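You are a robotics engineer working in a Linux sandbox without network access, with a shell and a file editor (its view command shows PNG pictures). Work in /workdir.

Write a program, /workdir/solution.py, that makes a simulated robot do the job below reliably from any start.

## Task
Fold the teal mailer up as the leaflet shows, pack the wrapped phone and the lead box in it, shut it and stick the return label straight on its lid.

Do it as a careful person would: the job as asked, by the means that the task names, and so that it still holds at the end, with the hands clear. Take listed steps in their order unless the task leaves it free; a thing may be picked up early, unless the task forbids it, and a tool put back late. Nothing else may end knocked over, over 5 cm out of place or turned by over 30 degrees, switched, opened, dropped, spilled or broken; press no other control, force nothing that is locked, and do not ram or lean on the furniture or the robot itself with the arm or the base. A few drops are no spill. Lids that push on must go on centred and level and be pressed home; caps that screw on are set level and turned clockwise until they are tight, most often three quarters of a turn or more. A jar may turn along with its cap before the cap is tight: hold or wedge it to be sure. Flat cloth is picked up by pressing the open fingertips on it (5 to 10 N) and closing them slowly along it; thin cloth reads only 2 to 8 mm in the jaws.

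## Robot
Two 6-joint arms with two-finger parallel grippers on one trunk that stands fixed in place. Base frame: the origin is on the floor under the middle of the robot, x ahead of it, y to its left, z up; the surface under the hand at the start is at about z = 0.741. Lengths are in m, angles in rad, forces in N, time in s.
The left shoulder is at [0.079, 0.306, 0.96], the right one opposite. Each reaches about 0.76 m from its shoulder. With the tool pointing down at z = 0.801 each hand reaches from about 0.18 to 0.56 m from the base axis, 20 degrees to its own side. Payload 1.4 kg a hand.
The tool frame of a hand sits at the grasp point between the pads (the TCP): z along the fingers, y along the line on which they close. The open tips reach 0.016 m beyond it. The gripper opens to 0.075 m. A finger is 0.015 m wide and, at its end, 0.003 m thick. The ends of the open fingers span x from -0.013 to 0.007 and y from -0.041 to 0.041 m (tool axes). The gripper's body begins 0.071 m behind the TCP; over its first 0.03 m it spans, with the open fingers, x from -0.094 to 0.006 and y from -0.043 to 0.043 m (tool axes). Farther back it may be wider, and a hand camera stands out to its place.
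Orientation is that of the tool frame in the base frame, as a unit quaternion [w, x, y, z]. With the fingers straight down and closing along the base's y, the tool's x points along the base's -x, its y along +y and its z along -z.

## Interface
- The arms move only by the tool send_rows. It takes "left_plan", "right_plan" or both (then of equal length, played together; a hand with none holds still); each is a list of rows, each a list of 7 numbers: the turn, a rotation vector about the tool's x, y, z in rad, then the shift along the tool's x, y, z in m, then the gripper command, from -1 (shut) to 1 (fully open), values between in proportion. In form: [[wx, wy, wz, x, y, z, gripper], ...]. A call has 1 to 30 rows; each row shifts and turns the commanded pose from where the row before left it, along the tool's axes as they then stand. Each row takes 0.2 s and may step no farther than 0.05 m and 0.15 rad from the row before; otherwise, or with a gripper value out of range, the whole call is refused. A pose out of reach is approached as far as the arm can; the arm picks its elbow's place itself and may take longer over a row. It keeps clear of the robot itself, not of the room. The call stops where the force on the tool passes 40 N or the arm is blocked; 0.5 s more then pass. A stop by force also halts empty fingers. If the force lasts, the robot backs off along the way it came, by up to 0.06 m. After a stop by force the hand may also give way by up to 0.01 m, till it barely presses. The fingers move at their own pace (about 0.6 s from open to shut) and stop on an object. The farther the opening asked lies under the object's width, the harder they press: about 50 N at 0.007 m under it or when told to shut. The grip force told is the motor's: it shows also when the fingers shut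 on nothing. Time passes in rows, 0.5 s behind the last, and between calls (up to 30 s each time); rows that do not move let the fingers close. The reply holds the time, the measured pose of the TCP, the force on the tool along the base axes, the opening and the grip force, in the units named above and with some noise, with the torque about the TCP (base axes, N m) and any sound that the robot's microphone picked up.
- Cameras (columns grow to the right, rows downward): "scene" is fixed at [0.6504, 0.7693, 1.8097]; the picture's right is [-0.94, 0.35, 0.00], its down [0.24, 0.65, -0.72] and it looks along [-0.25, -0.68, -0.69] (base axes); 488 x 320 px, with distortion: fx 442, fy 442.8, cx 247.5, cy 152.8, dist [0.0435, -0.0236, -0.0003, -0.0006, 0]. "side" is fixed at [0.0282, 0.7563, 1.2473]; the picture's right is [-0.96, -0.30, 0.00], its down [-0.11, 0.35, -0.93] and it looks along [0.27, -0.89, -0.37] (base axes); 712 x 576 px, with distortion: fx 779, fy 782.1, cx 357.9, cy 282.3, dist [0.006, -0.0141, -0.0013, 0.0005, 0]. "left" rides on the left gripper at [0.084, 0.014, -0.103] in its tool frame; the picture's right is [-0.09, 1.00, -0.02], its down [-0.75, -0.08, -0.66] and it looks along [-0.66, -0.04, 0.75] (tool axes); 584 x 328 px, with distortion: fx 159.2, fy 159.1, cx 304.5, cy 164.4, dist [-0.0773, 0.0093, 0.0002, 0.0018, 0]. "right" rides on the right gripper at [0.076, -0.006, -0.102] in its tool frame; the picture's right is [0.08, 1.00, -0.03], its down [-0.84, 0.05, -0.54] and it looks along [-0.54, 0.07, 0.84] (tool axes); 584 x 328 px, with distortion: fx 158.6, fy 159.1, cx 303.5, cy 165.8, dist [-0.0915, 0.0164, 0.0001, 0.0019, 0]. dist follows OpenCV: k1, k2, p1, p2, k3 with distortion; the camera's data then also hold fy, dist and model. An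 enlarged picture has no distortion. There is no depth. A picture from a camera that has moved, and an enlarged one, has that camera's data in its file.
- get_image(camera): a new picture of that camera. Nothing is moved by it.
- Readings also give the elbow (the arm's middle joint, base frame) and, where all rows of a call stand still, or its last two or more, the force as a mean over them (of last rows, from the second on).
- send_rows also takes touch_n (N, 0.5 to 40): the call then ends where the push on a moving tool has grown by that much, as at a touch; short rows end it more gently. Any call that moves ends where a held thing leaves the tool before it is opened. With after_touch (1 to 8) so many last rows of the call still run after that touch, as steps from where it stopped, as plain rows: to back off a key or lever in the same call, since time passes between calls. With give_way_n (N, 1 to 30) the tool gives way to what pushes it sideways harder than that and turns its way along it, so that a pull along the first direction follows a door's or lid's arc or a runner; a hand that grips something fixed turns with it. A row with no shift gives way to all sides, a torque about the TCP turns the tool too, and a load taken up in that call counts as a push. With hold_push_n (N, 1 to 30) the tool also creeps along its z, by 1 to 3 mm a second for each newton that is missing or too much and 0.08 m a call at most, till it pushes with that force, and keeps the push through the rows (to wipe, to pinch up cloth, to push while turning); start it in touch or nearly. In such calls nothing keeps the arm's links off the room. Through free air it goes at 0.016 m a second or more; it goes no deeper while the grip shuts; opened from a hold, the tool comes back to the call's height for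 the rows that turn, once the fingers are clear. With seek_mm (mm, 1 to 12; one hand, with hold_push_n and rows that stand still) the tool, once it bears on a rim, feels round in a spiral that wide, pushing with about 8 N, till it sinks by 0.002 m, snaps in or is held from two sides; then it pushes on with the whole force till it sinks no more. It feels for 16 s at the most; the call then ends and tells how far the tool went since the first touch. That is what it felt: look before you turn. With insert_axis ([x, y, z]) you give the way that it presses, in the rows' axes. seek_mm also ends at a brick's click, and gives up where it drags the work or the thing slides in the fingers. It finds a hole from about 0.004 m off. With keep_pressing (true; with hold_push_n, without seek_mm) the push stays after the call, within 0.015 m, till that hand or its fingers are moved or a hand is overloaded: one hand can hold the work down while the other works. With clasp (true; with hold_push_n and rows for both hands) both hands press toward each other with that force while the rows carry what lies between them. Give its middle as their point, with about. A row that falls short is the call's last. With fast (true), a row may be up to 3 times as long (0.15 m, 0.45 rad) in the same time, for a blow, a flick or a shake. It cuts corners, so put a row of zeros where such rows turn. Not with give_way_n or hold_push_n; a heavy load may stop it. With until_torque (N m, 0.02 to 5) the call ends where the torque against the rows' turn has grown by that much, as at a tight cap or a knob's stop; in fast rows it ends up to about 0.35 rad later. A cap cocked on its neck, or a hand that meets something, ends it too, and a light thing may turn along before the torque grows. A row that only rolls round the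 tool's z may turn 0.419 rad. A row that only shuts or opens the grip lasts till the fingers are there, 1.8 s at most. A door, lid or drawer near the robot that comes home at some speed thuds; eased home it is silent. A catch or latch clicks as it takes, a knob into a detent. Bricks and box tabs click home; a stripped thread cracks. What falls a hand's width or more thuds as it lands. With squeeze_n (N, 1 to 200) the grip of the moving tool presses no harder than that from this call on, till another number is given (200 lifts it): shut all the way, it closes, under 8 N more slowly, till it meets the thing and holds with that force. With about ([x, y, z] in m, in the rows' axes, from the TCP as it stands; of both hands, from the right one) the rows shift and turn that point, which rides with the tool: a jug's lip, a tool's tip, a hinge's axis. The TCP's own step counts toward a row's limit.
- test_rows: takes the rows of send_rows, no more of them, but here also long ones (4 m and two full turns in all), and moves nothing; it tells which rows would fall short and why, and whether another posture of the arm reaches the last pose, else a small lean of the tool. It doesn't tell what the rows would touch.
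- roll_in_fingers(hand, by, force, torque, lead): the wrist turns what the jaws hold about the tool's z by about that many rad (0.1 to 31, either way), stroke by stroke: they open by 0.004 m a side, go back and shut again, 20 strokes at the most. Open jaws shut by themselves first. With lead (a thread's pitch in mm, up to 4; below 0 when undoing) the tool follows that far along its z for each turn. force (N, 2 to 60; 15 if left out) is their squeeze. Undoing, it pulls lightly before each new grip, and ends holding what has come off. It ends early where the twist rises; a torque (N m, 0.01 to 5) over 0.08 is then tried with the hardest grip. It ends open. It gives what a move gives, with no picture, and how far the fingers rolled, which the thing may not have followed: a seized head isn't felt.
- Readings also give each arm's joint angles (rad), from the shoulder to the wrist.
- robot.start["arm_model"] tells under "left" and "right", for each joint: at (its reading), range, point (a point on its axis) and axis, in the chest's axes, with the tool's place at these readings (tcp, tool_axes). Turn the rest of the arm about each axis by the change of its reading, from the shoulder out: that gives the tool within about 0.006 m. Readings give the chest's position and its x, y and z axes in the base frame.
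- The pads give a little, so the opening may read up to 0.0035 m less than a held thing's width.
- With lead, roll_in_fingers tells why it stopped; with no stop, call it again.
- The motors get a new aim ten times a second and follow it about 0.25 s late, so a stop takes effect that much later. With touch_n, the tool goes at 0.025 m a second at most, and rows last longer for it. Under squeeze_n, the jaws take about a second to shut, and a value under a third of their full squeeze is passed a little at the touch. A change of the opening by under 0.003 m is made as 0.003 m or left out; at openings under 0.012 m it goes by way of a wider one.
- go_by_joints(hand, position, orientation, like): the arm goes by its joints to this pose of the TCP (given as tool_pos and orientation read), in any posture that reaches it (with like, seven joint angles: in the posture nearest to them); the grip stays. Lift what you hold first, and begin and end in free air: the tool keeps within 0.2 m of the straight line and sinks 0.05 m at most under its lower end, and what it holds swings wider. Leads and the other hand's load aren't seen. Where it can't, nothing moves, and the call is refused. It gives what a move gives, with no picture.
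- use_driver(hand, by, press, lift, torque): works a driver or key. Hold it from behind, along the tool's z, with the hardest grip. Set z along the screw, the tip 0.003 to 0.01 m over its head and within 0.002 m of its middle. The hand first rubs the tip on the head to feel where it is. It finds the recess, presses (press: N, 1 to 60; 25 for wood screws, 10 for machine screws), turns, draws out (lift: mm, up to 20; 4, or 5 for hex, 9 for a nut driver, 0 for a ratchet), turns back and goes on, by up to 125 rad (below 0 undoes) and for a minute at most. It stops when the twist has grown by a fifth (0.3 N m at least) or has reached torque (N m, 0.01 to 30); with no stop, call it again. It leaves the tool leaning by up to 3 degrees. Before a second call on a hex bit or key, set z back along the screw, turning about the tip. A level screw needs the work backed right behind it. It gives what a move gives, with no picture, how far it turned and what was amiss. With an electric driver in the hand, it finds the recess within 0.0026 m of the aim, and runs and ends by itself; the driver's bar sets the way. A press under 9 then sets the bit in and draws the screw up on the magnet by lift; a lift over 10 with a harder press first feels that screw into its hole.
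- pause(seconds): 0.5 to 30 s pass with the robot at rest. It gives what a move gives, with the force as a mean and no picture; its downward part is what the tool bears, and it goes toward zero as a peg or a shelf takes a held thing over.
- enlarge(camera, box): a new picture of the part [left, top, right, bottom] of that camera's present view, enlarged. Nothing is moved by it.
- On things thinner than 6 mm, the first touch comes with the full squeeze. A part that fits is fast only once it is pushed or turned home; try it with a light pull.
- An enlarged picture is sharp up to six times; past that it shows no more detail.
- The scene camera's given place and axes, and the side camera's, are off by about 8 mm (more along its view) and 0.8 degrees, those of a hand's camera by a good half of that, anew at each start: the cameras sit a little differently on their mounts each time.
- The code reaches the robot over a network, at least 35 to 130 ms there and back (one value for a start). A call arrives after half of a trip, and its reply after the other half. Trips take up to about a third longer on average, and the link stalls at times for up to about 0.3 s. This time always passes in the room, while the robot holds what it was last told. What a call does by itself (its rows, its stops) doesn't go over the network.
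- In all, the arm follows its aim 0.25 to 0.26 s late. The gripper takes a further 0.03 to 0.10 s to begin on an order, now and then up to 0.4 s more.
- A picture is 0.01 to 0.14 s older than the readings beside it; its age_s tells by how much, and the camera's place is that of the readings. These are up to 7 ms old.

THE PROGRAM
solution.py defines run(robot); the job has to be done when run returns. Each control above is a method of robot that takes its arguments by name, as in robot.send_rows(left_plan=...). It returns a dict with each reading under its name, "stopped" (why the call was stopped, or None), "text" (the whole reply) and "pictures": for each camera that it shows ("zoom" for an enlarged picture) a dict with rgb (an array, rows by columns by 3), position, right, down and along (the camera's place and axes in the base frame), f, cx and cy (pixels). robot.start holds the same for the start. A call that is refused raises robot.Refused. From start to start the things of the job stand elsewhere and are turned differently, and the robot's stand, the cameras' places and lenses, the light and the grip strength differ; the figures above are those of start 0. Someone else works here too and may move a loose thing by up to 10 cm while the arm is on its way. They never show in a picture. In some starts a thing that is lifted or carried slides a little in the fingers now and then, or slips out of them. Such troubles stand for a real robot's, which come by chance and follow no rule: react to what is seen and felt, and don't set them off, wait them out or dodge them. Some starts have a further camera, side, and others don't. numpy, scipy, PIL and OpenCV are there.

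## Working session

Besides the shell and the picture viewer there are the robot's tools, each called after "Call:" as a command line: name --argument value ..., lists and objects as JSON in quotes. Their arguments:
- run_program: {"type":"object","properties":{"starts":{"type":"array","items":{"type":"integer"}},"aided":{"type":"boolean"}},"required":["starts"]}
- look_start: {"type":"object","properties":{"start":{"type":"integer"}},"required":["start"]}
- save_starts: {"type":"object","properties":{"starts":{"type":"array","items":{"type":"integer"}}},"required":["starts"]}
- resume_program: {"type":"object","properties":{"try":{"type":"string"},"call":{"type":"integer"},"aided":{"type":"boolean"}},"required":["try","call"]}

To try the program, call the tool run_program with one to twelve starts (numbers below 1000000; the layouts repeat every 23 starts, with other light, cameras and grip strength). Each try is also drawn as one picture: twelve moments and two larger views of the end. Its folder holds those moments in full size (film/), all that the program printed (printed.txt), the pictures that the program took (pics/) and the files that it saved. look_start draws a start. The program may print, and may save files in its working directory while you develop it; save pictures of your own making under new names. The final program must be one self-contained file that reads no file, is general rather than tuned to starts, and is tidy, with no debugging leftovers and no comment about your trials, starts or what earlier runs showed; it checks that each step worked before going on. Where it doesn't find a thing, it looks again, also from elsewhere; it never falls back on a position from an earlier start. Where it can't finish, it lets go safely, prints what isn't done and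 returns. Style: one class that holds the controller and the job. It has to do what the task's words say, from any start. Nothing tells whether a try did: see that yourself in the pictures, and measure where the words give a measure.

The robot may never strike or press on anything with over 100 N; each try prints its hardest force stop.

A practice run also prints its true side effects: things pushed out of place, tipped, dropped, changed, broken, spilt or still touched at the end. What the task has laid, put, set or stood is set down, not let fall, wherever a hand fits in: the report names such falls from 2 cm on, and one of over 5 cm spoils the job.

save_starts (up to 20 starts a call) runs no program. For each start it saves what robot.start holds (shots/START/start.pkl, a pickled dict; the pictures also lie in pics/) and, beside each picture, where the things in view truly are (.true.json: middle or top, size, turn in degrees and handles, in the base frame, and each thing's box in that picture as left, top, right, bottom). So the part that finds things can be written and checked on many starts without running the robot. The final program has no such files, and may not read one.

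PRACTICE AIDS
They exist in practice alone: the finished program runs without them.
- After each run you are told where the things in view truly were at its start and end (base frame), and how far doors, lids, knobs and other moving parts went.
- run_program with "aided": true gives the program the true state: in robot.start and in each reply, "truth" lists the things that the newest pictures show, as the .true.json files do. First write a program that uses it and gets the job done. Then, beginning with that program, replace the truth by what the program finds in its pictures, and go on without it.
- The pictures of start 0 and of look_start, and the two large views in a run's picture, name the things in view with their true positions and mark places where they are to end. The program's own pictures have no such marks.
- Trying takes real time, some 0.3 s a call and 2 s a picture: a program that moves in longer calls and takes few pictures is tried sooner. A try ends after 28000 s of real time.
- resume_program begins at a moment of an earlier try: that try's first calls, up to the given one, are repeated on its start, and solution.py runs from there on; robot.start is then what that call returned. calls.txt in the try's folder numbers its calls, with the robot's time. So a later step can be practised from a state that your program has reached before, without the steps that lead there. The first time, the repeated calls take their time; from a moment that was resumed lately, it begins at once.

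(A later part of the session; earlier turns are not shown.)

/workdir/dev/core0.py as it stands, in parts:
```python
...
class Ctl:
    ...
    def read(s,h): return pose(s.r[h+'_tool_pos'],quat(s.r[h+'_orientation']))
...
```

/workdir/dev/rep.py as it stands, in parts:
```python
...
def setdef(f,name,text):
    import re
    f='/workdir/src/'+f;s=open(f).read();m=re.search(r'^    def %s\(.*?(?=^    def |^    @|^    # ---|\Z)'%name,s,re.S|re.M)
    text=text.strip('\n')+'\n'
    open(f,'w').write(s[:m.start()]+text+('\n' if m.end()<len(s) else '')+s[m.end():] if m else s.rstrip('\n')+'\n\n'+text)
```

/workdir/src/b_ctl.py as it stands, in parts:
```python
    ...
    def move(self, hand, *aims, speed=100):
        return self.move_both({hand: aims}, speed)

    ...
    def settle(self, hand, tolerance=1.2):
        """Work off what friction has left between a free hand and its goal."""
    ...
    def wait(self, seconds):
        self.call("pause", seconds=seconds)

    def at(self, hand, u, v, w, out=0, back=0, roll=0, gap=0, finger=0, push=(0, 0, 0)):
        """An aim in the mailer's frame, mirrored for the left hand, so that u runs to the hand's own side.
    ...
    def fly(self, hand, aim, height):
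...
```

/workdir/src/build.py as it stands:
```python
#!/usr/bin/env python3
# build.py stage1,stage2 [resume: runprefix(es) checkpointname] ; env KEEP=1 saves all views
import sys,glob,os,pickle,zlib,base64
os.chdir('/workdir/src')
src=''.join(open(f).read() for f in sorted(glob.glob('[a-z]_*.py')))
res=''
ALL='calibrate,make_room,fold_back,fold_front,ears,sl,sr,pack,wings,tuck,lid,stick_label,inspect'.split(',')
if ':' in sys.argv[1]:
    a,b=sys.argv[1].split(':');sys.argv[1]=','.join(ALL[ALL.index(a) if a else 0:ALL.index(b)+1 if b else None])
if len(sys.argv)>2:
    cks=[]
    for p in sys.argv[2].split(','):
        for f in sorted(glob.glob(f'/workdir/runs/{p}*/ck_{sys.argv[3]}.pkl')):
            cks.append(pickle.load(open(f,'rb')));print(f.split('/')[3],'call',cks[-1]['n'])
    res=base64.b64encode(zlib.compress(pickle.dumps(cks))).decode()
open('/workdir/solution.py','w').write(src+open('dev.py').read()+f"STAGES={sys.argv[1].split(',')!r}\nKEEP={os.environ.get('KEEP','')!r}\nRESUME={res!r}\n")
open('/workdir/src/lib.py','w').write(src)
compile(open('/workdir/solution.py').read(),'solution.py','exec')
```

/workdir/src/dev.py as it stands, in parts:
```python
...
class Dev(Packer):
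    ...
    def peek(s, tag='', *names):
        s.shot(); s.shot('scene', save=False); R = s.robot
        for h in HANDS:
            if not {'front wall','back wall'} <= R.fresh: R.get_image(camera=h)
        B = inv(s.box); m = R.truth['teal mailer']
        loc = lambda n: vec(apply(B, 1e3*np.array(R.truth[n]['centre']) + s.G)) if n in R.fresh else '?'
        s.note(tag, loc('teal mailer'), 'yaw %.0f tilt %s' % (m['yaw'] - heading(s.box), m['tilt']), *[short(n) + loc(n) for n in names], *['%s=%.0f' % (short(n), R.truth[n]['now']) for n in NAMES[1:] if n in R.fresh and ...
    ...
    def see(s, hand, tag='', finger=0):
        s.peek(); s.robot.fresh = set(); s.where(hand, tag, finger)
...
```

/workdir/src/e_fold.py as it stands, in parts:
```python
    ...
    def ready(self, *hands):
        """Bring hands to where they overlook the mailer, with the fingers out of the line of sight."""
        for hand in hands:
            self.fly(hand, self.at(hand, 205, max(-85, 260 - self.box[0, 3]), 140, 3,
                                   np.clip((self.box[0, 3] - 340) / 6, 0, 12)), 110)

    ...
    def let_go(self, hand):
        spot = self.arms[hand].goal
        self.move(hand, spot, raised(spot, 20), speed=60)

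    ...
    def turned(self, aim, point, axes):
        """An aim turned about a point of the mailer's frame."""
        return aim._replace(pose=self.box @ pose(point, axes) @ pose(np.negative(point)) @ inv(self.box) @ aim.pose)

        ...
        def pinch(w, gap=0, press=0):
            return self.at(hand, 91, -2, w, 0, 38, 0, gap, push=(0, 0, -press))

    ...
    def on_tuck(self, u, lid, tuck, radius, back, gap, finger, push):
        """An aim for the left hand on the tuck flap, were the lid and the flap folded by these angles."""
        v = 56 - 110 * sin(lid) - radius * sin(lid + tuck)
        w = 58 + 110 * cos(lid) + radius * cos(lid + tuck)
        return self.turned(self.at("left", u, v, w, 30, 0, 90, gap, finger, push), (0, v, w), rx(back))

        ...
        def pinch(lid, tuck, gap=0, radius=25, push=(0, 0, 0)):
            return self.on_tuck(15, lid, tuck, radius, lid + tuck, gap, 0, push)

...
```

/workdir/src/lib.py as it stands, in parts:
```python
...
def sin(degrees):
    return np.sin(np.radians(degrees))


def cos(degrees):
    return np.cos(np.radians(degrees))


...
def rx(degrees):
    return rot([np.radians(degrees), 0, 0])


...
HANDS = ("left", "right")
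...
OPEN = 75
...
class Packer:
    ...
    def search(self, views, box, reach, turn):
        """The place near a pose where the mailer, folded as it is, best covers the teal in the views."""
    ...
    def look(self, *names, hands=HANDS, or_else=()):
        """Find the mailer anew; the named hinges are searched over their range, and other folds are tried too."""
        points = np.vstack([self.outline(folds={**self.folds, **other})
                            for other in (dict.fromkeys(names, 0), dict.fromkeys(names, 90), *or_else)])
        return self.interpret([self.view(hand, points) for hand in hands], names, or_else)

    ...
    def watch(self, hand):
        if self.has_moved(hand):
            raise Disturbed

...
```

```bash
cd /workdir/src; cat off.py; cat rep.py; cat ../dev/T ../dev/L ../dev/M
```

```text
import pickle,glob,sys,numpy as np,cv2
sys.path.insert(0,'/workdir/src')
from lib import *
from rep import *
np.set_printoptions(suppress=True, linewidth=220, precision=1)
def job(run,name):
    f=sorted(glob.glob(f'/workdir/runs/{run}*/ck_{name}.pkl'))[0]
    j=Packer.__new__(Packer);j.__dict__.update(pickle.load(open(f,'rb'))['d']);j.note=print;return j
def mkview(t):
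    rgb=cv2.imdecode(t[3],1).astype(np.float32);return View(t[0],t[1],t[2],rgb,*Packer.find_teal(rgb))
G=np.array(list(product(np.arange(-208,210,6.),np.arange(-112,280,6.),[0])));G=np.vstack([G[panel_at(G)<255],EDGES.place-0.6*EDGES.outward]);GP=panel_at(G);G,GP=G[GP<255],GP[GP<255]
def skin(j,folds=None):
    f=(j.box@panel_frames(folds or j.folds))[GP];return np.einsum('nij,nj->ni',f[:,:3,:3],G)+f[:,:3,3]
def sbox(p,lo,hi):
    b=abs(p-np.add(lo,hi)/2)-np.subtract(hi,lo)/2;return norm(np.maximum(b,0),axis=1)+np.minimum(b.max(1),0)
def sdf(T,gap,pts):
    p=apply(inv(T),pts);d=-p[:,2];Z=[0,14,28,47,61,70,86]
    e=np.interp(d,Z,[-6,-18,-30,-47,-70,-98,-98]);t=np.minimum(np.interp(d,Z,[2.3,4.5,6.7,14,20,24,24]),max(43-gap/2,12));y=abs(p[:,1])-gap/2
    b=np.c_[np.maximum(p[:,0]-6,(e-p[:,0])*.72),np.maximum(-y if gap>1 else -9,(y-t)*.97),np.maximum(-d,d-86)]
    cyl=np.c_[norm(p[:,:2]-(-44,0),axis=1)-32,abs(d-160)-55]
    S=lambda b:norm(np.maximum(b,0),axis=1)+np.minimum(b.max(1),0)
    return dict(fin=S(b),body=np.minimum(sbox(p,(-98,-43,-108),(6,43,-86)),S(cyl)),cam=np.minimum(sbox(p,(70,-25,-150),(103,25,-112)),sbox(p,(-20,-6,-140),(75,6,-125))))
def short(n): return ''.join(w[0] for w in n.split()) if 'wing' not in n else n[0]+'W'
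def cmd(j,h,a,s=1):
    q=j.solve(h,a.pose);return j.chain(h,q+s*np.array(a.push)@j.jacobian(h,q)[:3]/STIFFNESS)
def apart(j,h,a,b,modes=((0,0),(1,1))):
    R=[]
    for s,t in modes:
        A,B=cmd(j,h,a,s),cmd(j,OTHER[h],b,t)
        seg=lambda P:np.vstack([np.linspace(a,b,12) for a,b in zip(P[2:],P[3:])])
        R.append((min(d.min() for d in sdf(B[0],b.gap,j.bulk(Aim(A[0],a.gap))).values()),norm(seg(A[1])[:,None]-seg(B[1]),axis=2).min()))
    return np.min(R,axis=0)
def rate(j,hand,aim,folds=None,lim=8):
    """short text of what is tight at an aim"""
    out=[];gap=aim.gap or 0
    s=j.shortfall(hand,aim.pose,aim.push)
    if s>.6: out.append('REACH%.0f'%s)
    B=j.bulk(Aim(aim.pose,gap));h=B[2*len(FINGER):,2].min()-j.box[2,3]
    if h<32: out.append('table%.0f'%h)
    for k,d in sdf(aim.pose,gap,skin(j,folds)).items():
        for i,n in enumerate(NAMES):
            m=d[GP==i].min()
            if m<(lim if k!='fin' else lim/2): out.append('%s/%s%.0f'%(k[0],short(n),m))
    o=j.arms[OTHER[hand]];m,k=apart(j,hand,Aim(aim.pose,gap,aim.push),Aim(o.goal,o.gap,o.push))
    if m<25: out.append('OTHER%.0f'%m)
    if k<100: out.append('ARMS%.0f'%k)
    return ' '.join(out)
class Dry(Packer):
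    def read_joints(s,h): return s.arms[h].joints
    def send(s,p): return True
    def wait(s,t): pass
    def squeeze(s,h,f,gap=0):
        s.arms[h].gap=gap;return 1.8
    def shot(s,*a,**k): pass
    def where(s,*a,**k): pass
    snap=report=things=peek=see=checkpoint=where
    def ang(s,n): return 0
    def opening(s,h): return s.arms[h].gap
    def look(s,*names,**k):
        for n in names: s.folds[n]=88
    def settle(s,*a): pass
    def against(s,hand,name,angle,*a,**k):
        r=Packer.against(s,hand,name,angle,*a,**k);i0=NAMES.index(name);p=apply(inv(s.box@panel_frames({**s.folds,name:angle})[i0]),s.bulk(r)[:2*len(FINGER)]);p=p[panel_at(p)==i0];s.touch[r.pose.tobytes()]=abs(p[p[:,2].argmax(),:2]).round();s.memo[r.pose.tobytes()]={name:angle};return r
    def track(s,hand,aim,count):
        m=s.memo.get(aim.pose.tobytes(),{})
        r=rate(s,hand,Aim(aim.pose,s.arms[hand].gap if aim.gap is None else aim.gap),{**s.folds,**m},s.lim)
        if r and r!=s.last: print(' ',hand[0],(apply(inv(s.box),aim.pose[:3,3])*(SIDE[hand],1,1)).round().astype(int),*[round(x) for x in m.values()],r,s.touch.get(aim.pose.tobytes(),''))
        s.last=r
        try: return Packer.track(s,hand,aim,count)
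        except Unfinished: s.arms[hand].goal=aim.pose;s.arms[hand].joints=s.solve(hand,aim.pose);print('  UNREACHABLE');return []
def dry(run,name,X=400,Y=0,yaw=-90,**folds):
    j=job(run,name);j.__class__=Dry;j.memo={};j.touch={};j.lim=8;j.note=lambda *a:0;j.last='';j.box=pose((X,Y,j.box[2,3]),rz(yaw))
    for n in NAMES: j.folds[n]=folds.get(short(n),0)
    for h,a in j.arms.items(): a.goal=j.rest_pose(h);a.joints=j.solve(h,a.goal);a.push=np.zeros(3);a.astray=False
    return j
def overlay(j,views,w=520,crop=True):
    r=[]
    for v in views:
        im=np.clip(v.rgb*1.25,0,255).astype(np.uint8)[...,::-1].copy();im[v.vote==0]=im[v.vote==0]//2+(60,0,60);k=3;im=cv2.resize(im,None,fx=k,fy=k)
        px=j.visible_edges(v,j.box,j.folds)[1]
        for p in px: cv2.circle(im,tuple(np.int32(p*k+1).tolist()),2,(0,0,255),-1)
        if crop and len(px):
            c=(px.min(0)+px.max(0))/2*k;h=(np.ptp(px,axis=0)/(1,.7)).max()*k*.58
            im=cv2.getRectSubPix(im,(int(2*h),int(1.4*h)),tuple(c))
        r.append(cv2.resize(im[::-1,::-1],(w,int(.7*w)),interpolation=cv2.INTER_AREA))
    return np.hstack(r)
def relook(code):
    a,b,c=code.split('/');d=pickle.load(open(f'/workdir/runs/{a}_start{b}/look{int(c):04d}.pkl','rb'))
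    j=Packer.__new__(Packer);j.locked=d.get('locked',set());j.box=d['box'];j.folds=dict(d['folds']);V=[mkview(v) for v in d['views']];j.found=j.interpret(V,list(d['ranges']));return j,V,d

import json
def pics(run):
    R=[]
    for f in sorted(glob.glob(f'/workdir/runs/{run}/pics/*_zoom.json'),key=lambda f:int(f.split('/')[-1].split('_')[0])):
        c=json.load(open(f));c['n']=int(f.split('/')[-1].split('_')[0]);c['file']=f[:-4]+'png';R.append(c)
    return R
def picview(c):
    rgb=cv2.GaussianBlur(cv2.imread(c['file'])[...,::-1].astype(np.float32),(0,0),.7)
    return View(Packer.camera_pose(c),c['f'],np.array([c['cx'],c['cy']]),rgb,None,None)
def surveys(run):
    P=pics(run);R=[];k=0
    while k<len(P)-3:
        if all(P[k+i]['n']==P[k]['n']+i and norm(np.subtract(P[k+i]['position'],P[k]['position']))<.002 for i in range(4)): R.append(P[k:k+4]);k+=4
        else: k+=1
    return R
def ortho(views,around,half):
    steps=np.arange(-half,half+1.);grid=np.dstack([*np.meshgrid(steps,steps),np.zeros((len(steps),)*2)])+around
    return cv2.GaussianBlur(np.max([Packer.sample(v.rgb,Packer.project(v,grid),0) for v in views],axis=0),(0,0),.7)
def rep(f,a,b,n=1):
    f='/workdir/src/'+f;s=open(f).read();assert s.count(a)>=1,(f,a);open(f,'w').write(s.replace(a,b) if n==0 else s.replace(a,b,n))
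def setdef(f,name,text):
    import re
    f='/workdir/src/'+f;s=open(f).read();m=re.search(r'^    def %s\(.*?(?=^    def |^    @|^    # ---|\Z)'%name,s,re.S|re.M)
    text=text.strip('\n')+'\n'
    open(f,'w').write(s[:m.start()]+text+('\n' if m.end()<len(s) else '')+s[m.end():] if m else s.rstrip('\n')+'\n\n'+text)
#!/bin/bash
# run python from stdin with off.py loaded
rm -f /workdir/view/a.png; cd /workdir/src; (echo "from off import *"; cat) > /workdir/src/tmp0.py; python3 tmp0.py
#!/usr/bin/env python3
# L [nlines] [cols] [width] [run prefix]: out.txt of the last run(s) and a montage of its s*.png
import sys,glob,os,cv2,numpy as np
a=sys.argv[1:]+[None]*4;n=int(a[0] or 60);cols=int(a[1] or 4);w=int(a[2] or 330)
pre=a[3] or os.path.basename(sorted(glob.glob('/workdir/runs/*'))[-1]).split('_')[0]+'_'
fs=[]
for d in sorted(glob.glob(f'/workdir/runs/{pre}*')):
    print('#',os.path.basename(d))
    if os.path.exists(d+'/out.txt') and n: print(''.join(l[:250].rstrip()+'\n' for l in open(d+'/out.txt').readlines()[-n:]),end='')
    fs+=sorted(glob.glob(d+'/s[0-9]*.png'))
if fs:
    h=int(w*.72);M=np.zeros(((len(fs)+cols-1)//cols*h,min(cols,len(fs))*w,3),np.uint8)
    for k,f in enumerate(fs):
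        i=cv2.imread(f);s=min(w/i.shape[1],h/i.shape[0]);i=cv2.resize(i,(int(i.shape[1]*s),int(i.shape[0]*s)),interpolation=cv2.INTER_AREA)
        for c,t in (((0,0,0),3),((0,255,255),1)): cv2.putText(i,f.split('start')[1].split('/')[0]+':'+f[-8:-4].lstrip('0'),(3,14),0,.45,c,t)
        M[k//cols*h:k//cols*h+i.shape[0],k%cols*w:k%cols*w+i.shape[1]]=i
    cv2.imwrite('/workdir/view/a.png',M[:1500])
#!/usr/bin/env python3
# M run cols width n1 n2 ...: montage of the s*.png nearest before the given calls
import sys,glob,cv2,numpy as np
run,cols,w=sys.argv[1],int(sys.argv[2]),int(sys.argv[3]);fs=[]
for a in sys.argv[4:]:
    r=run
    if ':' in a: s,a=a.split(':');r=run+'_start'+s+'/'
    al=sorted(glob.glob(f'/workdir/runs/{r}*/s[0-9]*.png'.replace('/*/','/') if r.endswith('/') else f'/workdir/runs/{r}*/s[0-9]*.png'))
    fs.append([f for f in al if int(f[-8:-4])<=int(a)][-1])
h=int(w*.75);M=np.zeros(((len(fs)+cols-1)//cols*h,min(cols,len(fs))*w,3),np.uint8)
for k,f in enumerate(fs):
    i=cv2.imread(f);s=min(w/i.shape[1],h/i.shape[0]);i=cv2.resize(i,(int(i.shape[1]*s),int(i.shape[0]*s)),interpolation=cv2.INTER_AREA)
    for c,t in (((0,0,0),3),((0,255,255),1)): cv2.putText(i,f.split('start')[1].split('/')[0]+':'+f[-8:-4].lstrip('0'),(3,14),0,.45,c,t)
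    M[k//cols*h:k//cols*h+i.shape[0],k%cols*w:k%cols*w+i.shape[1]]=i
cv2.imwrite('/workdir/view/a.png',M)
```

```bash
cd /workdir/runs; sed -n '/def shut_lid/,/^    # ---/p' 108_start18/solution.py; cd ..; dev/S 108_start18 | tail -40
```

```text
    def shut_lid(self):
        """Pinch the tuck flap toward the lid, swing both down, let the flap go inside the front wall and press it home.

        The right fingers lie behind the back wall meanwhile, so that the mailer cannot slide out of the pinch.
        """
        hand = "left"

        def wedge(lid, tuck=108, radius=37, slant=27, spare=0, inward=0.8, onward=1):
            back = min(lid - slant, 45)
            gap = min(OPEN, (radius * sin(tuck) + 1.5) / cos(back - lid) + spare)
            return self.on_tuck(-22, lid, tuck, radius, back, gap, -1, rx(lid + 19) @ (0, -onward, -inward))

        def press(w, back, gap, force):
            return self.turned(self.at(hand, -22, -15, w, 30, 0, 90, gap, 1, (0, 0, -force)), (0, -15, w), rx(back))

        behind = [self.at("right", *point) for point in ((175, 50, 90, 45), (150, 82, 40, 58), (20, 78, 26, 60))]
        lid, tuck = self.folds["lid"] + self.folds["back wall"] - 90, self.folds["tuck flap"]
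        lids = np.linspace(lid, np.clip(lid, 23, 45), 4)
        self.fly(hand, wedge(lid, tuck - 20, 43, -10, 25, 0, 0), 220)
        self.settle(hand)
        self.watch("right")
        self.move("right", *behind)
        self.move("right", self.at("right", 20, 68, 26, 60), speed=30)
        self.move(hand, wedge(lid, tuck, 42, -8, 16, 1, 0), wedge(lids[1], 80, 41, 6, 8, 2.2, 0),
                  wedge(lids[2], 97, 39, 18, 6, 2, 0), wedge(lids[3], inward=1.8, onward=0.2), speed=30)
        self.see(hand, 'seat', -1)
        self.move(hand, *map(wedge, np.linspace(lids[3], 72, 7)[1:]), speed=30)
        self.see(hand, 'l72', -1)
        self.move(hand, press(79, 28, 42, 2), press(77, 0, 48, 2), press(76, 0, 70, 2), speed=30)
        self.move(hand, press(60, 0, 70, 2), press(58, 0, 70, 6), speed=20)
        self.see(hand, 'press', 1)
        self.move("right", *behind[::-1])
        self.let_go(hand)
        self.ready(*HANDS)
        self.wait(3)
        self.folds.update({"lid": 91, "tuck flap": 88})
        self.peek('free')
        self.look("lid", or_else=[{"lid": lid, "tuck flap": tuck} for lid, tuck in product((35, 55), (45, 75))])
        if self.folds["lid"] < 70:
            self.look("lid", "tuck flap")

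    # ------------------------------------------------------------ the label
# 108_start18
[626] look 298 0.69 [435.  78.] -81.4 fw=88 bw=90(90)
[626] watch 5
[632]  (2,-7,0) yaw 0 fw=89 bw=88 l=-11 tf=96
[632] 100 l (13.2,57.9,163.6) miss (-2,0,-1) F (1,1,8) gap 1.4 
[638] look 466 0.54 [431.  80.] -81.6 fw=88(89) bw=90 l=-0 tf=54
[657] look 385 0.49 [455.  95.] -98.6 fw=88(90) bw=90 l=-3 tf=55
[660] look 304 0.70 [456.  96.] -98.5 fw=88(90) bw=90(89)
[660] watch 2
[666] look 241 0.56 [456.  95.] -98.6 fw=88(90) bw=90(89)
[666] watch 1
[679] look 429 0.50 [434.  76.] -88.5 fw=88(89) bw=90
[686] look 290 0.67 [435.  76.] -88.7 fw=88 bw=90(89) tf=55(72)
[686] watch 1
[691]  (2,-11,0) yaw -2 fw=89 bw=91 l=9 tf=142
[691] seat l (-24.2,-0.4,129.7) miss (-2,10,-4) F (-2,4,2) gap 31.7 
[694]  (2,-11,0) yaw -2 fw=89 bw=91 l=58 tf=134
[694] l72 l (-25.2,-41.3,61.2) miss (-3,7,7) F (1,1,3) gap 41.4 
[698]  (2,-11,0) yaw -2 fw=89 bw=91 l=91 tf=89
[698] press l (-22.4,-12.3,59.6) miss (-0,3,1) F (2,-3,10) gap 70.2 
[709] free (2,-11,0) yaw -2
[711] look 430 0.49 [428.  74.] -89.8 err [4. 1.] 0.2 fw=88 bw=90 l=93(91)
```

```bash
cd /workdir; for r in 104_start6 105_start18 107_start6 ; do dev/S $r | tail -12; sed -n '/def shut_lid/,/^    # ---/p' runs/$r/solution.py | grep -n "wedge(" | cut -c1-160; done
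```

```text
[600] l5 l (-35.7,2.9,160.9) miss (-14,-5,2) F (-2,0,4) gap 48.2 
[603]  (-4,-6,-1) yaw -0 fw=89 bw=91 l=21 tf=119
[603] l22 l (-23.3,-17.2,132.1) miss (-1,-4,-5) F (-1,3,2) gap 39.6 
[605] look 130 0.50 [441.  93.] -90.7 fw=88(89) bw=90(91) l=25(21) tf=123(119)
[609]  (0,-3,-1) yaw -0 fw=89 bw=91 l=51
[609] l54 l (-25.8,-43.8,88.7) miss (-4,1,1) F (-1,3,1) gap 40.0 
[612]  (0,-3,-1) yaw -0 fw=90 bw=91 l=69
[612] l70 l (-24.9,-49.8,56.9) miss (-3,-1,2) F (0,-1,4) gap 39.6 
[616]  (0,-3,-1) yaw -0 fw=89 bw=91 l=92 tf=88
[616] press l (-19.8,-12.4,59.7) miss (2,3,1) F (2,-1,12) gap 69.8 
[627] free (0,-3,-1) yaw -0 fw=89
[629] look 540 0.61 [440.  94.] -90.9 fw=88(89) bw=90 l=92(92)
8:        def wedge(lid, tuck=108, radius=37, spare=0, inward=0.8, onward=1):
18:        self.fly(hand, wedge(lid, tuck - 25, 42, 25, 0, 0), 220)
24:        self.move(hand, wedge(lid, tuck, 42, 12, 1, 0), wedge(2, 80, 41, 8, 2.5, 0), wedge(5, 98, 39, 6, 2, 0), speed=30)
26:        self.move(hand, wedge(14, 104, 37, 6, 2, 0.3), wedge(15, inward=1.5, onward=0.3), wedge(22), speed=30)
30:        self.move(hand, wedge(32), speed=30)
[652] l5 l (-22.4,5.8,153.3) miss (-0,-3,-6) F (-2,4,2) gap 47.2 
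[656]  (2,-2,0) yaw -1 fw=89 bw=91 l=21 tf=115
[656] l22 l (-21.8,-17.7,136.9) miss (0,-5,0) F (-2,3,3) gap 38.9 
[658] look 67 0.36 [435.  85.] -85.7 err [5. 7.] -3.7 fw=88(89) bw=90(91) l=23(21) tf=108(115)
[662]  (3,2,0) yaw 7 fw=89 bw=91 l=54 tf=114
[662] l54 l (-25.0,-43.8,88.2) miss (-3,-0,0) F (-1,2,-0) gap 38.2 
[665]  (3,2,0) yaw 7 fw=90 bw=91 l=70 tf=114
[665] l70 l (-25.2,-46.6,59.0) miss (-3,1,4) F (0,-1,4) gap 38.2 
[669]  (2,2,0) yaw 7 fw=89 bw=91 l=91 tf=88
[669] press l (-18.0,-14.2,59.2) miss (4,1,1) F (2,-0,11) gap 69.5 
[680] free (3,2,0) yaw 7 fw=89
[682] look 429 0.52 [440.  86.] -78.9 fw=88(89) bw=90 l=93
8:        def wedge(lid, tuck=108, radius=37, spare=0, inward=0.8, onward=1):
18:        self.fly(hand, wedge(lid, tuck - 25, 42, 25, 0, 0), 220)
24:        self.move(hand, wedge(lid, tuck, 42, 12, 1, 0), wedge(2, 80, 41, 8, 2.5, 0), wedge(5, 98, 39, 6, 2, 0), speed=30)
26:        self.move(hand, wedge(14, 104, 37, 6, 2, 0.3), wedge(15, inward=1.5, onward=0.3), wedge(22), speed=30)
30:        self.move(hand, wedge(32), speed=30)
[579] 100 l (12.6,59.2,162.6) miss (-2,2,-2) F (1,0,10) gap 1.4 
[585] look 582 0.68 [446.  88.] -90.3 fw=88(89) bw=90 l=2 tf=55(55)
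[593] look 303 0.70 [446.  88.] -90.2 fw=88(89) bw=90(90)
[593] watch 0
[598]  (1,-1,-1) yaw -1 fw=89 bw=91 l=13 tf=121
[598] seat l (-23.1,-3.8,137.9) miss (-1,11,4) F (1,-0,4) gap 41.0 
[601]  (3,-11,-1) yaw -4 fw=89 bw=91 l=67 tf=131
[601] l72 l (-22.3,-46.1,56.2) miss (-0,2,1) F (1,0,3) gap 41.0 
[605]  (3,-10,-1) yaw -4 fw=89 bw=91 l=91 tf=89
[605] press l (-20.9,-10.7,60.1) miss (1,4,1) F (1,-2,9) gap 69.8 
[616] free (3,-10,-1) yaw -4 fw=89
[618] look 580 0.65 [437.  86.] -94.3 fw=88(89) bw=90 l=92(91)
8:        def wedge(lid, tuck=108, radius=37, slant=27, spare=0, inward=0.8, onward=1):
19:        self.fly(hand, wedge(lid, tuck - 20, 43, -10, 25, 0, 0), 220)
24:        self.move(hand, wedge(lid, tuck, 42, -8, 16, 1, 0), wedge(lids[1], 80, 41, 6, 8, 2.2, 0),
25:                  wedge(lids[2], 97, 39, 18, 6, 2, 0), wedge(lids[3], inward=1.8, onward=0.2), speed=30)
```

```bash
cd /workdir/src; python3 - <<'E'
from rep import *
import re
s=open('b_ctl.py').read()
m=re.search(r'    def follow\(.*?(?=    def grip)',s,re.S);open('b_ctl.py','w').write(s[:m.start()]+s[m.end():])
setdef('e_fold.py','shut_lid','''
    def shut_lid(self):
        """Pinch the tuck flap toward the lid, swing both down, let the flap go inside the front wall and press it home.

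        The right fingers lie behind the back wall meanwhile, so that the mailer cannot slide out of the pinch.
        """
        hand = "left"

        def wedge(lid, tuck=108, radius=37, slant=27, spare=0, inward=0.8, onward=1):
            back = min(lid - slant, 45)
            gap = min(OPEN, (radius * sin(tuck) + 1.5) / cos(back - lid) + spare)
            return self.on_tuck(-22, lid, tuck, radius, back, gap, -1, rx(lid + 19) @ (0, -onward, -inward))

        def press(w, back, gap, force):
            return self.turned(self.at(hand, -22, -15, w, 30, 0, 90, gap, 1, (0, 0, -force)), (0, -15, w), rx(back))

        behind = [self.at("right", *point) for point in ((175, 50, 90, 45), (150, 82, 40, 58), (20, 78, 26, 60))]
        lid, tuck = self.folds["lid"] + self.folds["back wall"] - 90, self.folds["tuck flap"]
        lids = np.linspace(lid, np.clip(lid, 23, 45), 4)
        self.fly(hand, wedge(lid, tuck - 20, 43, -10, 25, 0, 0), 220)
        self.settle(hand)
        self.watch("right")
        self.move("right", *behind)
        self.move("right", self.at("right", 20, 68, 26, 60), speed=30)
        self.move(hand, wedge(lid, tuck, 42, -8, 16, 1, 0), wedge(lids[1], 80, 41, 6, 8, 2.1, 0.2),
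                  wedge(lids[2], 97, 39, 18, 6, 1.9, 0.4), wedge(lids[3], inward=1.5, onward=0.7), speed=30)
        self.see(hand, 'seat', -1)
        self.move(hand, *map(wedge, np.linspace(lids[3], 72, 7)[1:]), speed=30)
        self.see(hand, 'l72', -1)
        self.move(hand, press(79, 28, 42, 2), press(77, 0, 48, 2), press(76, 0, 70, 2), speed=30)
        self.move(hand, press(60, 0, 70, 2), press(58, 0, 70, 6), speed=20)
        self.see(hand, 'press', 1)
        self.move("right", *behind[::-1])
        self.let_go(hand)
        self.ready(*HANDS)
        self.wait(3)
        self.folds.update({"lid": 91, "tuck flap": 88})
        self.peek('free')
        self.look("lid", or_else=[{"lid": lid, "tuck flap": tuck} for lid, tuck in product((35, 55), (45, 75))])
        if self.folds["lid"] < 70:
            self.look("lid", "tuck flap")
''')
E
./build.py :; cd ..; dev/S 096_start7 "" fail | tail -32
```

```text
# 096_start7
[31] cal left 12 [0.8 0.7 1.7 1.1 1.9 0.7 0.6 0.5 0.7 0.9 0.6 1.1] [336.3  19.2 750.9] -99.0
[57] cal right 12 [1.2 1.  1.1 1.  2.9 1.1 1.  1.2 1.4 1.2 1.1 1.4] [333.7   9.6 749.8] -99.8
[58] gauge [2.  5.4 1.4]
[58]  [335.  14.] -99.4 
[72] found 1.00 label err (-3.0,1.1,0.2) 0.9 
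[93] grasp lead box [  0.    0.  -15.    3.1   0.    0.4] 26.200000000000003
[96] things retu (518,-282) 155 err (1,1) 1 wrap (444,212) 21 err (7,2) 1 lead (192,196) 159 err (13,21) 0
[169] things retu (518,-282) 155 err (1,1) 1 wrap (444,212) 21 err (7,2) 1 lead (182,171) 160 err (3,-4) 1
[225] things retu (518,-282) 155 err (1,1) 1 wrap (444,212) 21 err (7,2) 1 lead (182,171) 164 err (3,-5) 5
[281] things retu (518,-282) 155 err (1,1) 1 wrap (444,212) 21 err (7,2) 1 lead (182,171) 160 err (3,-5) 1
[337] things retu (518,-282) 155 err (1,1) 1 wrap (444,212) 21 err (7,2) 1 lead (183,171) 160 err (4,-4) 1
[410] things retu (518,-282) 155 err (1,1) 1 wrap (444,212) 21 err (7,2) 1 lead (183,171) 160 err (4,-4) 1
[466] things retu (518,-282) 155 err (1,1) 1 wrap (444,212) 21 err (7,2) 1 lead (183,171) 160 err (4,-5) 1
[466] FAILED Unfinished('the phone and the lead box could not be moved off the blank') [('make_room', 1766), ('clear_away', 1083)]
```

```bash
cd /workdir; dev/S 096_start15 ears fail . 190 | tail -60
```

```text
[372]  (-0,-1,0) yaw 1 fw=89 bw=92 rbe=90
[372] drawn r (89.1,18.4,28.5) miss (0,-0,-1) F (-1,3,5) gap 1.6 
[385] look 591 0.69 [434.  60.] -89.8 fw=86 bw=84
[387] look 315 0.73 [435.  59.] -89.8 fw=86(87) bw=84(84)
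[387] watch 1
[389] look 279 0.65 [434.  59.] -89.8 fw=86(87) bw=84(84)
[389] watch 1
[394] set 10.0 r (88.2,9.9,11.0) miss (-1,1,1) F (1,-1,1) gap 13.0 fw=87 bw=83 lfe=89 rfe=86 rbe=84
[397] look 276 0.64 [436.  62.] -90.2 fw=86(87) bw=84(83) rfe=81(88)
[404] set 11.4 r (88.0,8.7,11.8) miss (-1,-0,0) F (-1,1,-2) gap 12.5 fw=87 bw=80 lfe=89 rfe=86 rbe=85
[407] look 277 0.65 [435.  66.] -90.2 fw=87(88) bw=82(82) rfe=81(89)
[414] set 13.1 r (87.0,7.3,12.9) miss (-2,-2,-0) F (-0,1,-2) gap 12.6 fw=87 bw=79 lfe=89 rfe=86 rbe=86
[417] look 262 0.61 [436.  71.] -90.9 fw=91(92) bw=83(83) rfe=81(89)
[424] set 13.1 r (85.2,10.0,15.7) miss (-4,1,3) F (1,1,-2) gap 12.6 fw=87 bw=80 lfe=89 rfe=86 rbe=85
[427] look 272 0.64 [437.  76.] -91.8 fw=88(90) bw=84(84)
[437]  (3,2,0) yaw -1 fw=92 lbe=90 low=90 lwt=74 liw=18 rfe=89
[437] bent l (44.2,-6.5,62.6) miss (-2,2,3) F (1,-0,4) gap 55.8 
[446]  (2,2,0) yaw -1 fw=91 lbe=90 low=90 lwt=73 liw=107 rfe=88
[446] down l (89.4,-8.8,13.8) miss (-2,-7,-4) F (-1,-1,17) gap 6.3 
[454]  (2,3,0) yaw -1 fw=91 lbe=90 low=90 lwt=73 liw=108 rfe=88
[454] down l (89.6,-11.5,12.4) miss (-1,-9,-6) F (0,-0,22) gap 6.0 
[462]  (2,3,0) yaw -1 fw=91 lbe=90 low=90 lwt=73 liw=108 rfe=88
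[462] down l (90.9,-15.7,7.0) miss (-0,-14,-11) F (-1,1,24) gap 5.8 
[476] look 537 0.67 [440.  75.] -93.2 fw=86 bw=84 lwt=31(42) liw=72(64)
[478] look 284 0.70 [441.  74.] -93.3 fw=86(87) bw=84(84) lwt=31(42)
[478] watch 1
[480] look 230 0.57 [441.  74.] -93.3 fw=86(87) bw=84(84) lwt=31(42) liw=72(64)
[480] watch 1
[483] set 10.0 r (88.1,9.2,10.5) miss (-1,0,0) F (1,-2,1) gap 13.2 fw=87 bw=83 lwt=42 liw=64 rfe=86 rbe=84
[486] look 242 0.59 [442.  75.] -94.1 fw=86(87) bw=83(83) lwt=31(42) liw=72(64)
[493] set 11.7 r (89.0,7.6,13.4) miss (-0,-1,2) F (-3,2,-2) gap 12.6 fw=87 bw=79 lwt=42 liw=64 rfe=86 rbe=84
[496] look 235 0.58 [443.  76.] -94.0 fw=91(92) bw=86(86) lwt=31(42) liw=72(64) rfe=81(90)
[502] set 10.9 r (91.0,9.6,11.0) miss (2,1,0) F (-1,-0,-2) gap 12.6 fw=87 bw=82 lwt=42 liw=64 rfe=86 rbe=82
[505] look 230 0.56 [445.  73.] -93.8 fw=86(87) bw=83(83) lwt=31(42) liw=72(64) rfe=81(91) rbe=83(91)
[512] set 12.5 r (88.5,10.2,13.3) miss (-1,1,1) F (0,0,-2) gap 12.6 fw=87 bw=82 lwt=42 liw=64 rfe=86 rbe=83
[515] look 241 0.60 [448.  73.] -94.2 fw=91(92) bw=87(88) lwt=31(41) liw=72(64) rfe=81(90)
[522] set 11.3 r (88.6,10.6,11.6) miss (-0,2,0) F (2,-2,1) gap 12.6 fw=87 bw=83 lwt=41 liw=64 rfe=86 rbe=83
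[525] look 235 0.58 [451.  75.] -95.5 fw=87(88) bw=85(85) lwt=31(41) liw=72(64)
[531]  (0,-1,0) yaw 0 fw=92 low=73 lwt=22 liw=94
[531] bent l (51.6,-6.9,57.6) miss (6,1,-2) F (2,1,3) gap 56.0 
[553] look 510 0.64 [458.  71.] -96.6 fw=86 bw=83 lwt=31(14)
[555] look 256 0.63 [460.  71.] -97.0 fw=85(87) bw=83(84)
[555] watch 2
[557] look 217 0.53 [460.  71.] -97.0 fw=85(87) bw=84(84) lwt=31(14)
[557] watch 2
[562] set 10.0 r (90.5,7.5,8.4) miss (1,-2,-2) F (3,-2,2) gap 13.4 fw=87 bw=80 lwt=14 liw=72 rfe=86 rbe=82
[565] look 240 0.59 [461.  72.] -96.8 fw=88(89) bw=84(84) lwt=31(14) rfe=81(89)
[572] set 10.8 r (89.2,10.1,11.2) miss (0,1,0) F (-0,-0,-2) gap 12.6 fw=87 bw=81 lwt=14 liw=72 rfe=86 rbe=82
[575] look 234 0.57 [465.  74.] -97.7 fw=85(87) bw=81(80) lwt=31(14) rfe=81(89)
[582] set 13.3 r (88.6,10.8,14.4) miss (-0,2,1) F (-3,2,-2) gap 13.5 fw=87 bw=78 lwt=14 liw=72 rfe=86 rbe=83
[585] look 223 0.55 [470.  79.] -96.6 fw=86(87) bw=89(88) lwt=31(14)
[591]  (3,-2,0) yaw 1 fw=87 low=71 lwt=25 liw=90
[591] bent l (50.4,-7.8,57.5) miss (5,-0,-2) F (1,3,1) gap 55.3 
[603] astray left False [ -1.2  -3.8 -15.5]
[614] look 528 0.66 [468.  73.] -98.2 fw=86 bw=85 lwt=31(2)
[616] look 263 0.67 [476.  57.] -98.0 fw=86(87) bw=84(83) low=50(61) lwt=31(12) liw=72(92)
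[616] watch 17
[616] DISTURBED
[625] look 492 0.62 [477.  59.] -98.0 fw=85 bw=84 lwt=31(7)
[625] FAILED Unfinished('the left outer wall would not stay folded') [('sl', 1786), ('insist', 1751)]
```

```bash
cd /workdir; for d in runs/094_* runs/096_*; do echo -n "${d##*/}: "; sed -n '/checkpoint fold_back/,/checkpoint fold_front/p' $d/out.txt | grep "pressed" | grep -o "fw=[0-9]*" | tr '\n' ' '; sed -n '/checkpoint make_room/,/checkpoint fold_back/p' $d/out.txt | grep "pressed" | grep -o "bw=[0-9]*" | tr '\n' ' '; echo -n "| "; sed -n '/checkpoint ears/,/checkpoint sl/p' $d/out.txt | grep -v watch | grep -A1 " set \|drawn" | grep -o "drawn\|set [0-9.]* . ([^)]*)\|fw=[0-9()]* bw=[0-9()]*" | sed 's/set \([0-9.]*\) . ([^,]*,[^,]*,\([^)]*\))/; h\2/; s/fw=//; s/ bw=/\//' | tr '\n' ' ' | cut -c1-200; sed -n '/checkpoint ears/,/checkpoint sl/p' $d/out.txt | grep -B1 " bent" | head -1 | grep -o "fw=.*"; done
```

```text
094_start1: fw=150 bw=147 | drawn 86/80 ; h14.2 88/81 86(88)/92(92) ; h9.5 87/84 89(90)/87(88) 
fw=90 lfe=90 lbe=90 low=90 lwt=83 liw=12 rfe=89
094_start10: fw=147 bw=150 | drawn 86/82 ; h12.3 85/82 91(92)/88(88) ; h9.6 85/85 88(89)/89(89) 
fw=89 lfe=90 lbe=90 low=90 lwt=77 liw=13 rbe=90
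094_start12: fw=149 bw=148 | drawn 86/83 ; h10.7 86/83 89(90)/92(92) ; h9.3 86/83 89(90)/90(90) ; h7.3 86/83 85(86)/88(88) 
fw=86 lfe=90 low=90 lwt=78 liw=12
094_start19: fw=150 bw=149 | drawn 85/82 ; h10.9 87/83 86(87)/89(90) 
fw=87 lbe=90 low=90 lwt=85 liw=12 rfe=91 rbe=91
094_start20: fw=149 bw=147 | drawn 88/79 ; h13.5 86/80 91(92)/85(86) ; h10.7 86/83 89(90)/88(88) 
094_start8: fw=147 bw=147 | drawn 86/81 ; h12.8 85/82 91(92)/90(90) ; h10.0 85/83 91(92)/89(89) ; h5.6 85/82 85(86)/82(82) ; h9.5 85/80 91(92)/87(87) ; h7.5 85/81 85(86)/81(82) ; h10.5 85/80 91(92)/87(87) 
096_start11: fw=149 bw=147 | drawn 85/81 ; h10.7 86/81 86(87)/82(82) ; h11.6 86/82 89(90)/85(86) ; h9.0 86/83 88(90)/86(87) 
fw=92 lfe=90 low=89 lwt=78 liw=13
096_start15: fw=150 bw=147 | drawn 86/84 ; h11.0 87/83 86(87)/84(83) ; h11.8 87/80 87(88)/82(82) ; h12.9 87/79 91(92)/83(83) ; h15.7 87/80 88(90)/84(84) ; h10.5 87/83 86(87)/83(83) ; h13.4 87/79 91(92)/86(86) ; h11.0 87/82 86(87)
fw=92 lbe=90 low=90 lwt=74 liw=18 rfe=89
096_start16: fw=148 bw=149 | drawn 86/82 ; h10.0 86/82 89(90)/87(87) 
fw=90 lfe=90 lbe=90 low=90 lwt=81 liw=12 rfe=89 rbe=90
096_start17: fw=146 bw=147 | drawn 84/80 ; h9.4 85/81 86(88)/83(84) ; h11.0 85/84 87(88)/86(87) 
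fw=88 lfe=90 lbe=90 low=90 lwt=81 liw=12 rbe=90
096_start18: fw=93 fw=147 bw=147 | drawn 83/79 ; h8.8 85/80 86(88)/84(84) ; h11.4 85/83 88(90)/87(88) 
fw=90 lfe=90 low=90 lwt=85 liw=12 rfe=89
096_start2: fw=150 bw=148 | drawn 86/80 ; h9.1 87/81 87(88)/82(82) ; h10.5 87/84 90(92)/89(89) ; h9.1 87/84 89(90)/86(87) 
fw=90 lfe=90 low=90 lwt=82 liw=12 rfe=89 rbe=90
096_start22: fw=149 bw=148 | drawn 85/83 ; h9.6 86/83 87(89)/87(87) 
fw=89 lfe=90 lbe=90 low=90 lwt=82 liw=12 rfe=90 rbe=90
096_start6: fw=147 bw=148 | drawn 84/80 ; h9.3 85/81 87(89)/85(86) 
fw=89 lfe=90 low=90 lwt=80 liw=12 rfe=88
096_start7: | 096_start8: fw=145 bw=147 | drawn 85/81 ; h10.2 84/82 88(90)/89(89) 
fw=90 lfe=90 low=90 lwt=83 liw=12
```

```bash
cd /workdir; for d in runs/094_* runs/096_*; do echo -n "${d##*/}: "; sed -n '/checkpoint ears/,/checkpoint sr/p' $d/out.txt | grep -o " bent .\| down .\|click\|gap [0-9]\.[0-9]" | tr '\n' ' ' | cut -c1-200; echo; done; grep -m2 click runs/096_start2/out.txt | cut -c1-250
```

```text
094_start1: gap 1.6  bent l click click  down l gap 6.4  bent r click click  down r gap 6.4 

094_start10: gap 1.7  bent l click click  down l gap 6.5  bent r click click  down r gap 6.5 

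094_start12: gap 1.7  bent l click click  down l gap 6.5  bent r click click  down r gap 6.6 

094_start19: gap 1.7  bent l click click  down l gap 6.6  bent r click click  down r gap 6.6 

094_start20: gap 1.8  bent l  down l gap 6.2 click click  down l gap 6.2  bent r click click  down r gap 6.6 

094_start8: gap 1.5 

096_start11: gap 1.5  bent l  bent l click click  down l gap 6.2  bent r click click  down r gap 6.5 

096_start15: gap 1.6  bent l  down l gap 6.3  down l gap 6.0  down l gap 5.8  bent l  bent l 

096_start16: gap 1.8  bent l click click  down l gap 6.2  bent r click click  down r gap 6.5 

096_start17: gap 1.8  bent l click click  down l gap 6.2  bent r  down r gap 6.2 click click  down r gap 6.2 

096_start18: gap 1.8  bent l click click  down l gap 6.5  bent r click click  down r gap 6.5 

096_start2: gap 1.9  bent l  down l gap 6.0  down l gap 6.0 click click  bent r click click  down r gap 6.7 

096_start22: gap 1.9  bent l click click  down l gap 6.3  bent r click click  down r gap 6.7 

096_start6: gap 1.8  bent l click click  down l gap 6.5  bent r click click  down r gap 6.5 

096_start7: 
096_start8: gap 1.7  bent l click click  down l gap 6.4  bent r click click  down r gap 6.6 

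  !! call 409 t674 ['left_plan']  heard: click, click
  !! call 449 t730 ['right_plan']  heard: click, click
```

```bash
cd /workdir; dev/S 096_start11 ears sl . 170 | grep -v watch | tail -22; dev/S 096_start2 ears sl "bent|down|low=" 170;  dev/S 094_start20 ears sl "bent|down|low=" 170; dev/S 096_start17 sl sr "bent|down|row=" 170
```

```text
[359]  (0,0,-1) yaw 0 fw=90 bw=92 lfe=88
[359] drawn r (88.7,20.9,20.2) miss (-0,2,-9) F (-4,5,1) gap 1.5 
[372] look 521 0.61 [428.  98.] -90.5 fw=85 bw=81 lfe=76(88)
[374] look 322 0.75 [428.  98.] -90.5 fw=85(86) bw=80(81)
[376] look 285 0.66 [428.  98.] -90.6 fw=86(86) bw=80(81) lfe=76(88)
[381] set 10.0 r (87.2,10.9,10.7) miss (-2,2,1) F (2,-2,2) gap 13.3 fw=86 bw=81 lfe=88 lbe=86 rfe=87 rbe=86
[384] look 286 0.67 [429.  99.] -90.9 fw=86(87) bw=82(82) lfe=76(88)
[391] set 11.9 r (88.7,8.0,11.6) miss (-0,-1,-0) F (-0,1,-2) gap 12.4 fw=86 bw=82 lfe=88 rfe=87 rbe=86
[394] look 287 0.67 [430. 100.] -92.1 fw=89(90) bw=85(86) lfe=76(88)
[404]  (3,1,-1) yaw -1 fw=92 lfe=90 low=89 lwt=78 liw=13
[404] bent l (43.5,-7.7,61.7) miss (-3,1,2) F (0,0,3) gap 55.2 
[425] look 388 0.48 [431.  98.] -94.1 fw=85 bw=83 lwt=31(54) liw=72(48)
[427] look 283 0.69 [431.  97.] -94.0 fw=85(86) bw=83(83) lwt=31(54)
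[429] look 239 0.59 [431.  97.] -94.0 fw=85(86) bw=83(83) lwt=31(54) liw=72(48)
[434] set 10.0 r (90.1,8.6,9.0) miss (1,-0,-1) F (-0,-0,-2) gap 13.3 fw=86 bw=83 lwt=54 liw=48 rfe=87 rbe=85
[437] look 250 0.61 [432.  97.] -94.3 fw=88(90) bw=86(87) lwt=31(54) liw=72(48)
[443]  (-0,0,-1) yaw 0 fw=90 low=81 lwt=57 liw=50
[443] bent l (49.9,-8.9,56.9) miss (4,-1,-2) F (2,1,1) gap 54.2 
  !! call 450 t742 ['left_plan']  heard: click, click
[454]  (-2,1,-1) yaw -1 fw=89 low=90 lwt=88 liw=92
[454] down l (91.6,-15.4,12.1) miss (1,-13,-6) F (0,-4,22) gap 6.2 
[468] look 405 0.48 [433.  99.] -95.3 fw=90 bw=87
# 096_start2
[390]  (1,-0,0) yaw 0 fw=90 lfe=90 low=90 lwt=82 liw=12 rfe=89 rbe=90
[390] bent l (45.7,-5.9,61.1) miss (-0,2,2) F (1,-1,3) gap 55.0 
[400]  (0,1,0) yaw -1 fw=89 lfe=90 low=90 lwt=84 liw=96 rfe=89 rbe=90
[400] down l (89.3,-8.8,17.3) miss (-2,-7,-1) F (-1,-3,18) gap 6.0 
[408]  (0,1,0) yaw -1 fw=89 lfe=90 low=90 lwt=87 liw=94 rfe=89 rbe=90
[408] down l (87.9,-10.8,15.6) miss (-3,-9,-2) F (1,-4,24) gap 6.0 
# 094_start20
[412]  (5,1,0) yaw 1 lfe=90 lbe=90 low=90 lwt=82 liw=12 rfe=91
[412] bent l (46.9,-6.4,61.0) miss (1,2,1) F (1,0,2) gap 55.0 
[422]  (3,2,0) yaw 0 fw=90 lfe=90 lbe=90 low=90 lwt=84 liw=96 rfe=91
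[422] down l (87.3,-9.8,17.9) miss (-4,-8,-0) F (-0,-4,19) gap 6.2 
[430]  (3,2,0) yaw 0 fw=90 lfe=90 lbe=90 low=90 lwt=88 liw=92 rfe=91
[430] down l (86.1,-11.4,16.8) miss (-5,-9,-1) F (1,-3,21) gap 6.2 
# 096_start17
[481]  (-1,2,0) yaw -0 fw=88 rfe=90 rbe=90 row=90 rwt=80 riw=12
[481] bent r (42.3,-8.9,62.2) miss (-4,-1,2) F (2,-2,2) gap 55.4 
[491]  (0,2,0) yaw 1 fw=88 rfe=90 rbe=90 row=90 rwt=82 riw=98
[491] down r (88.5,-10.0,15.9) miss (-2,-8,-2) F (-1,-3,16) gap 6.2 
[499]  (0,2,0) yaw 1 fw=88 rfe=90 rbe=90 row=90 rwt=89 riw=92
[499] down r (88.4,-11.2,13.8) miss (-3,-9,-4) F (-2,-2,20) gap 6.2 
```

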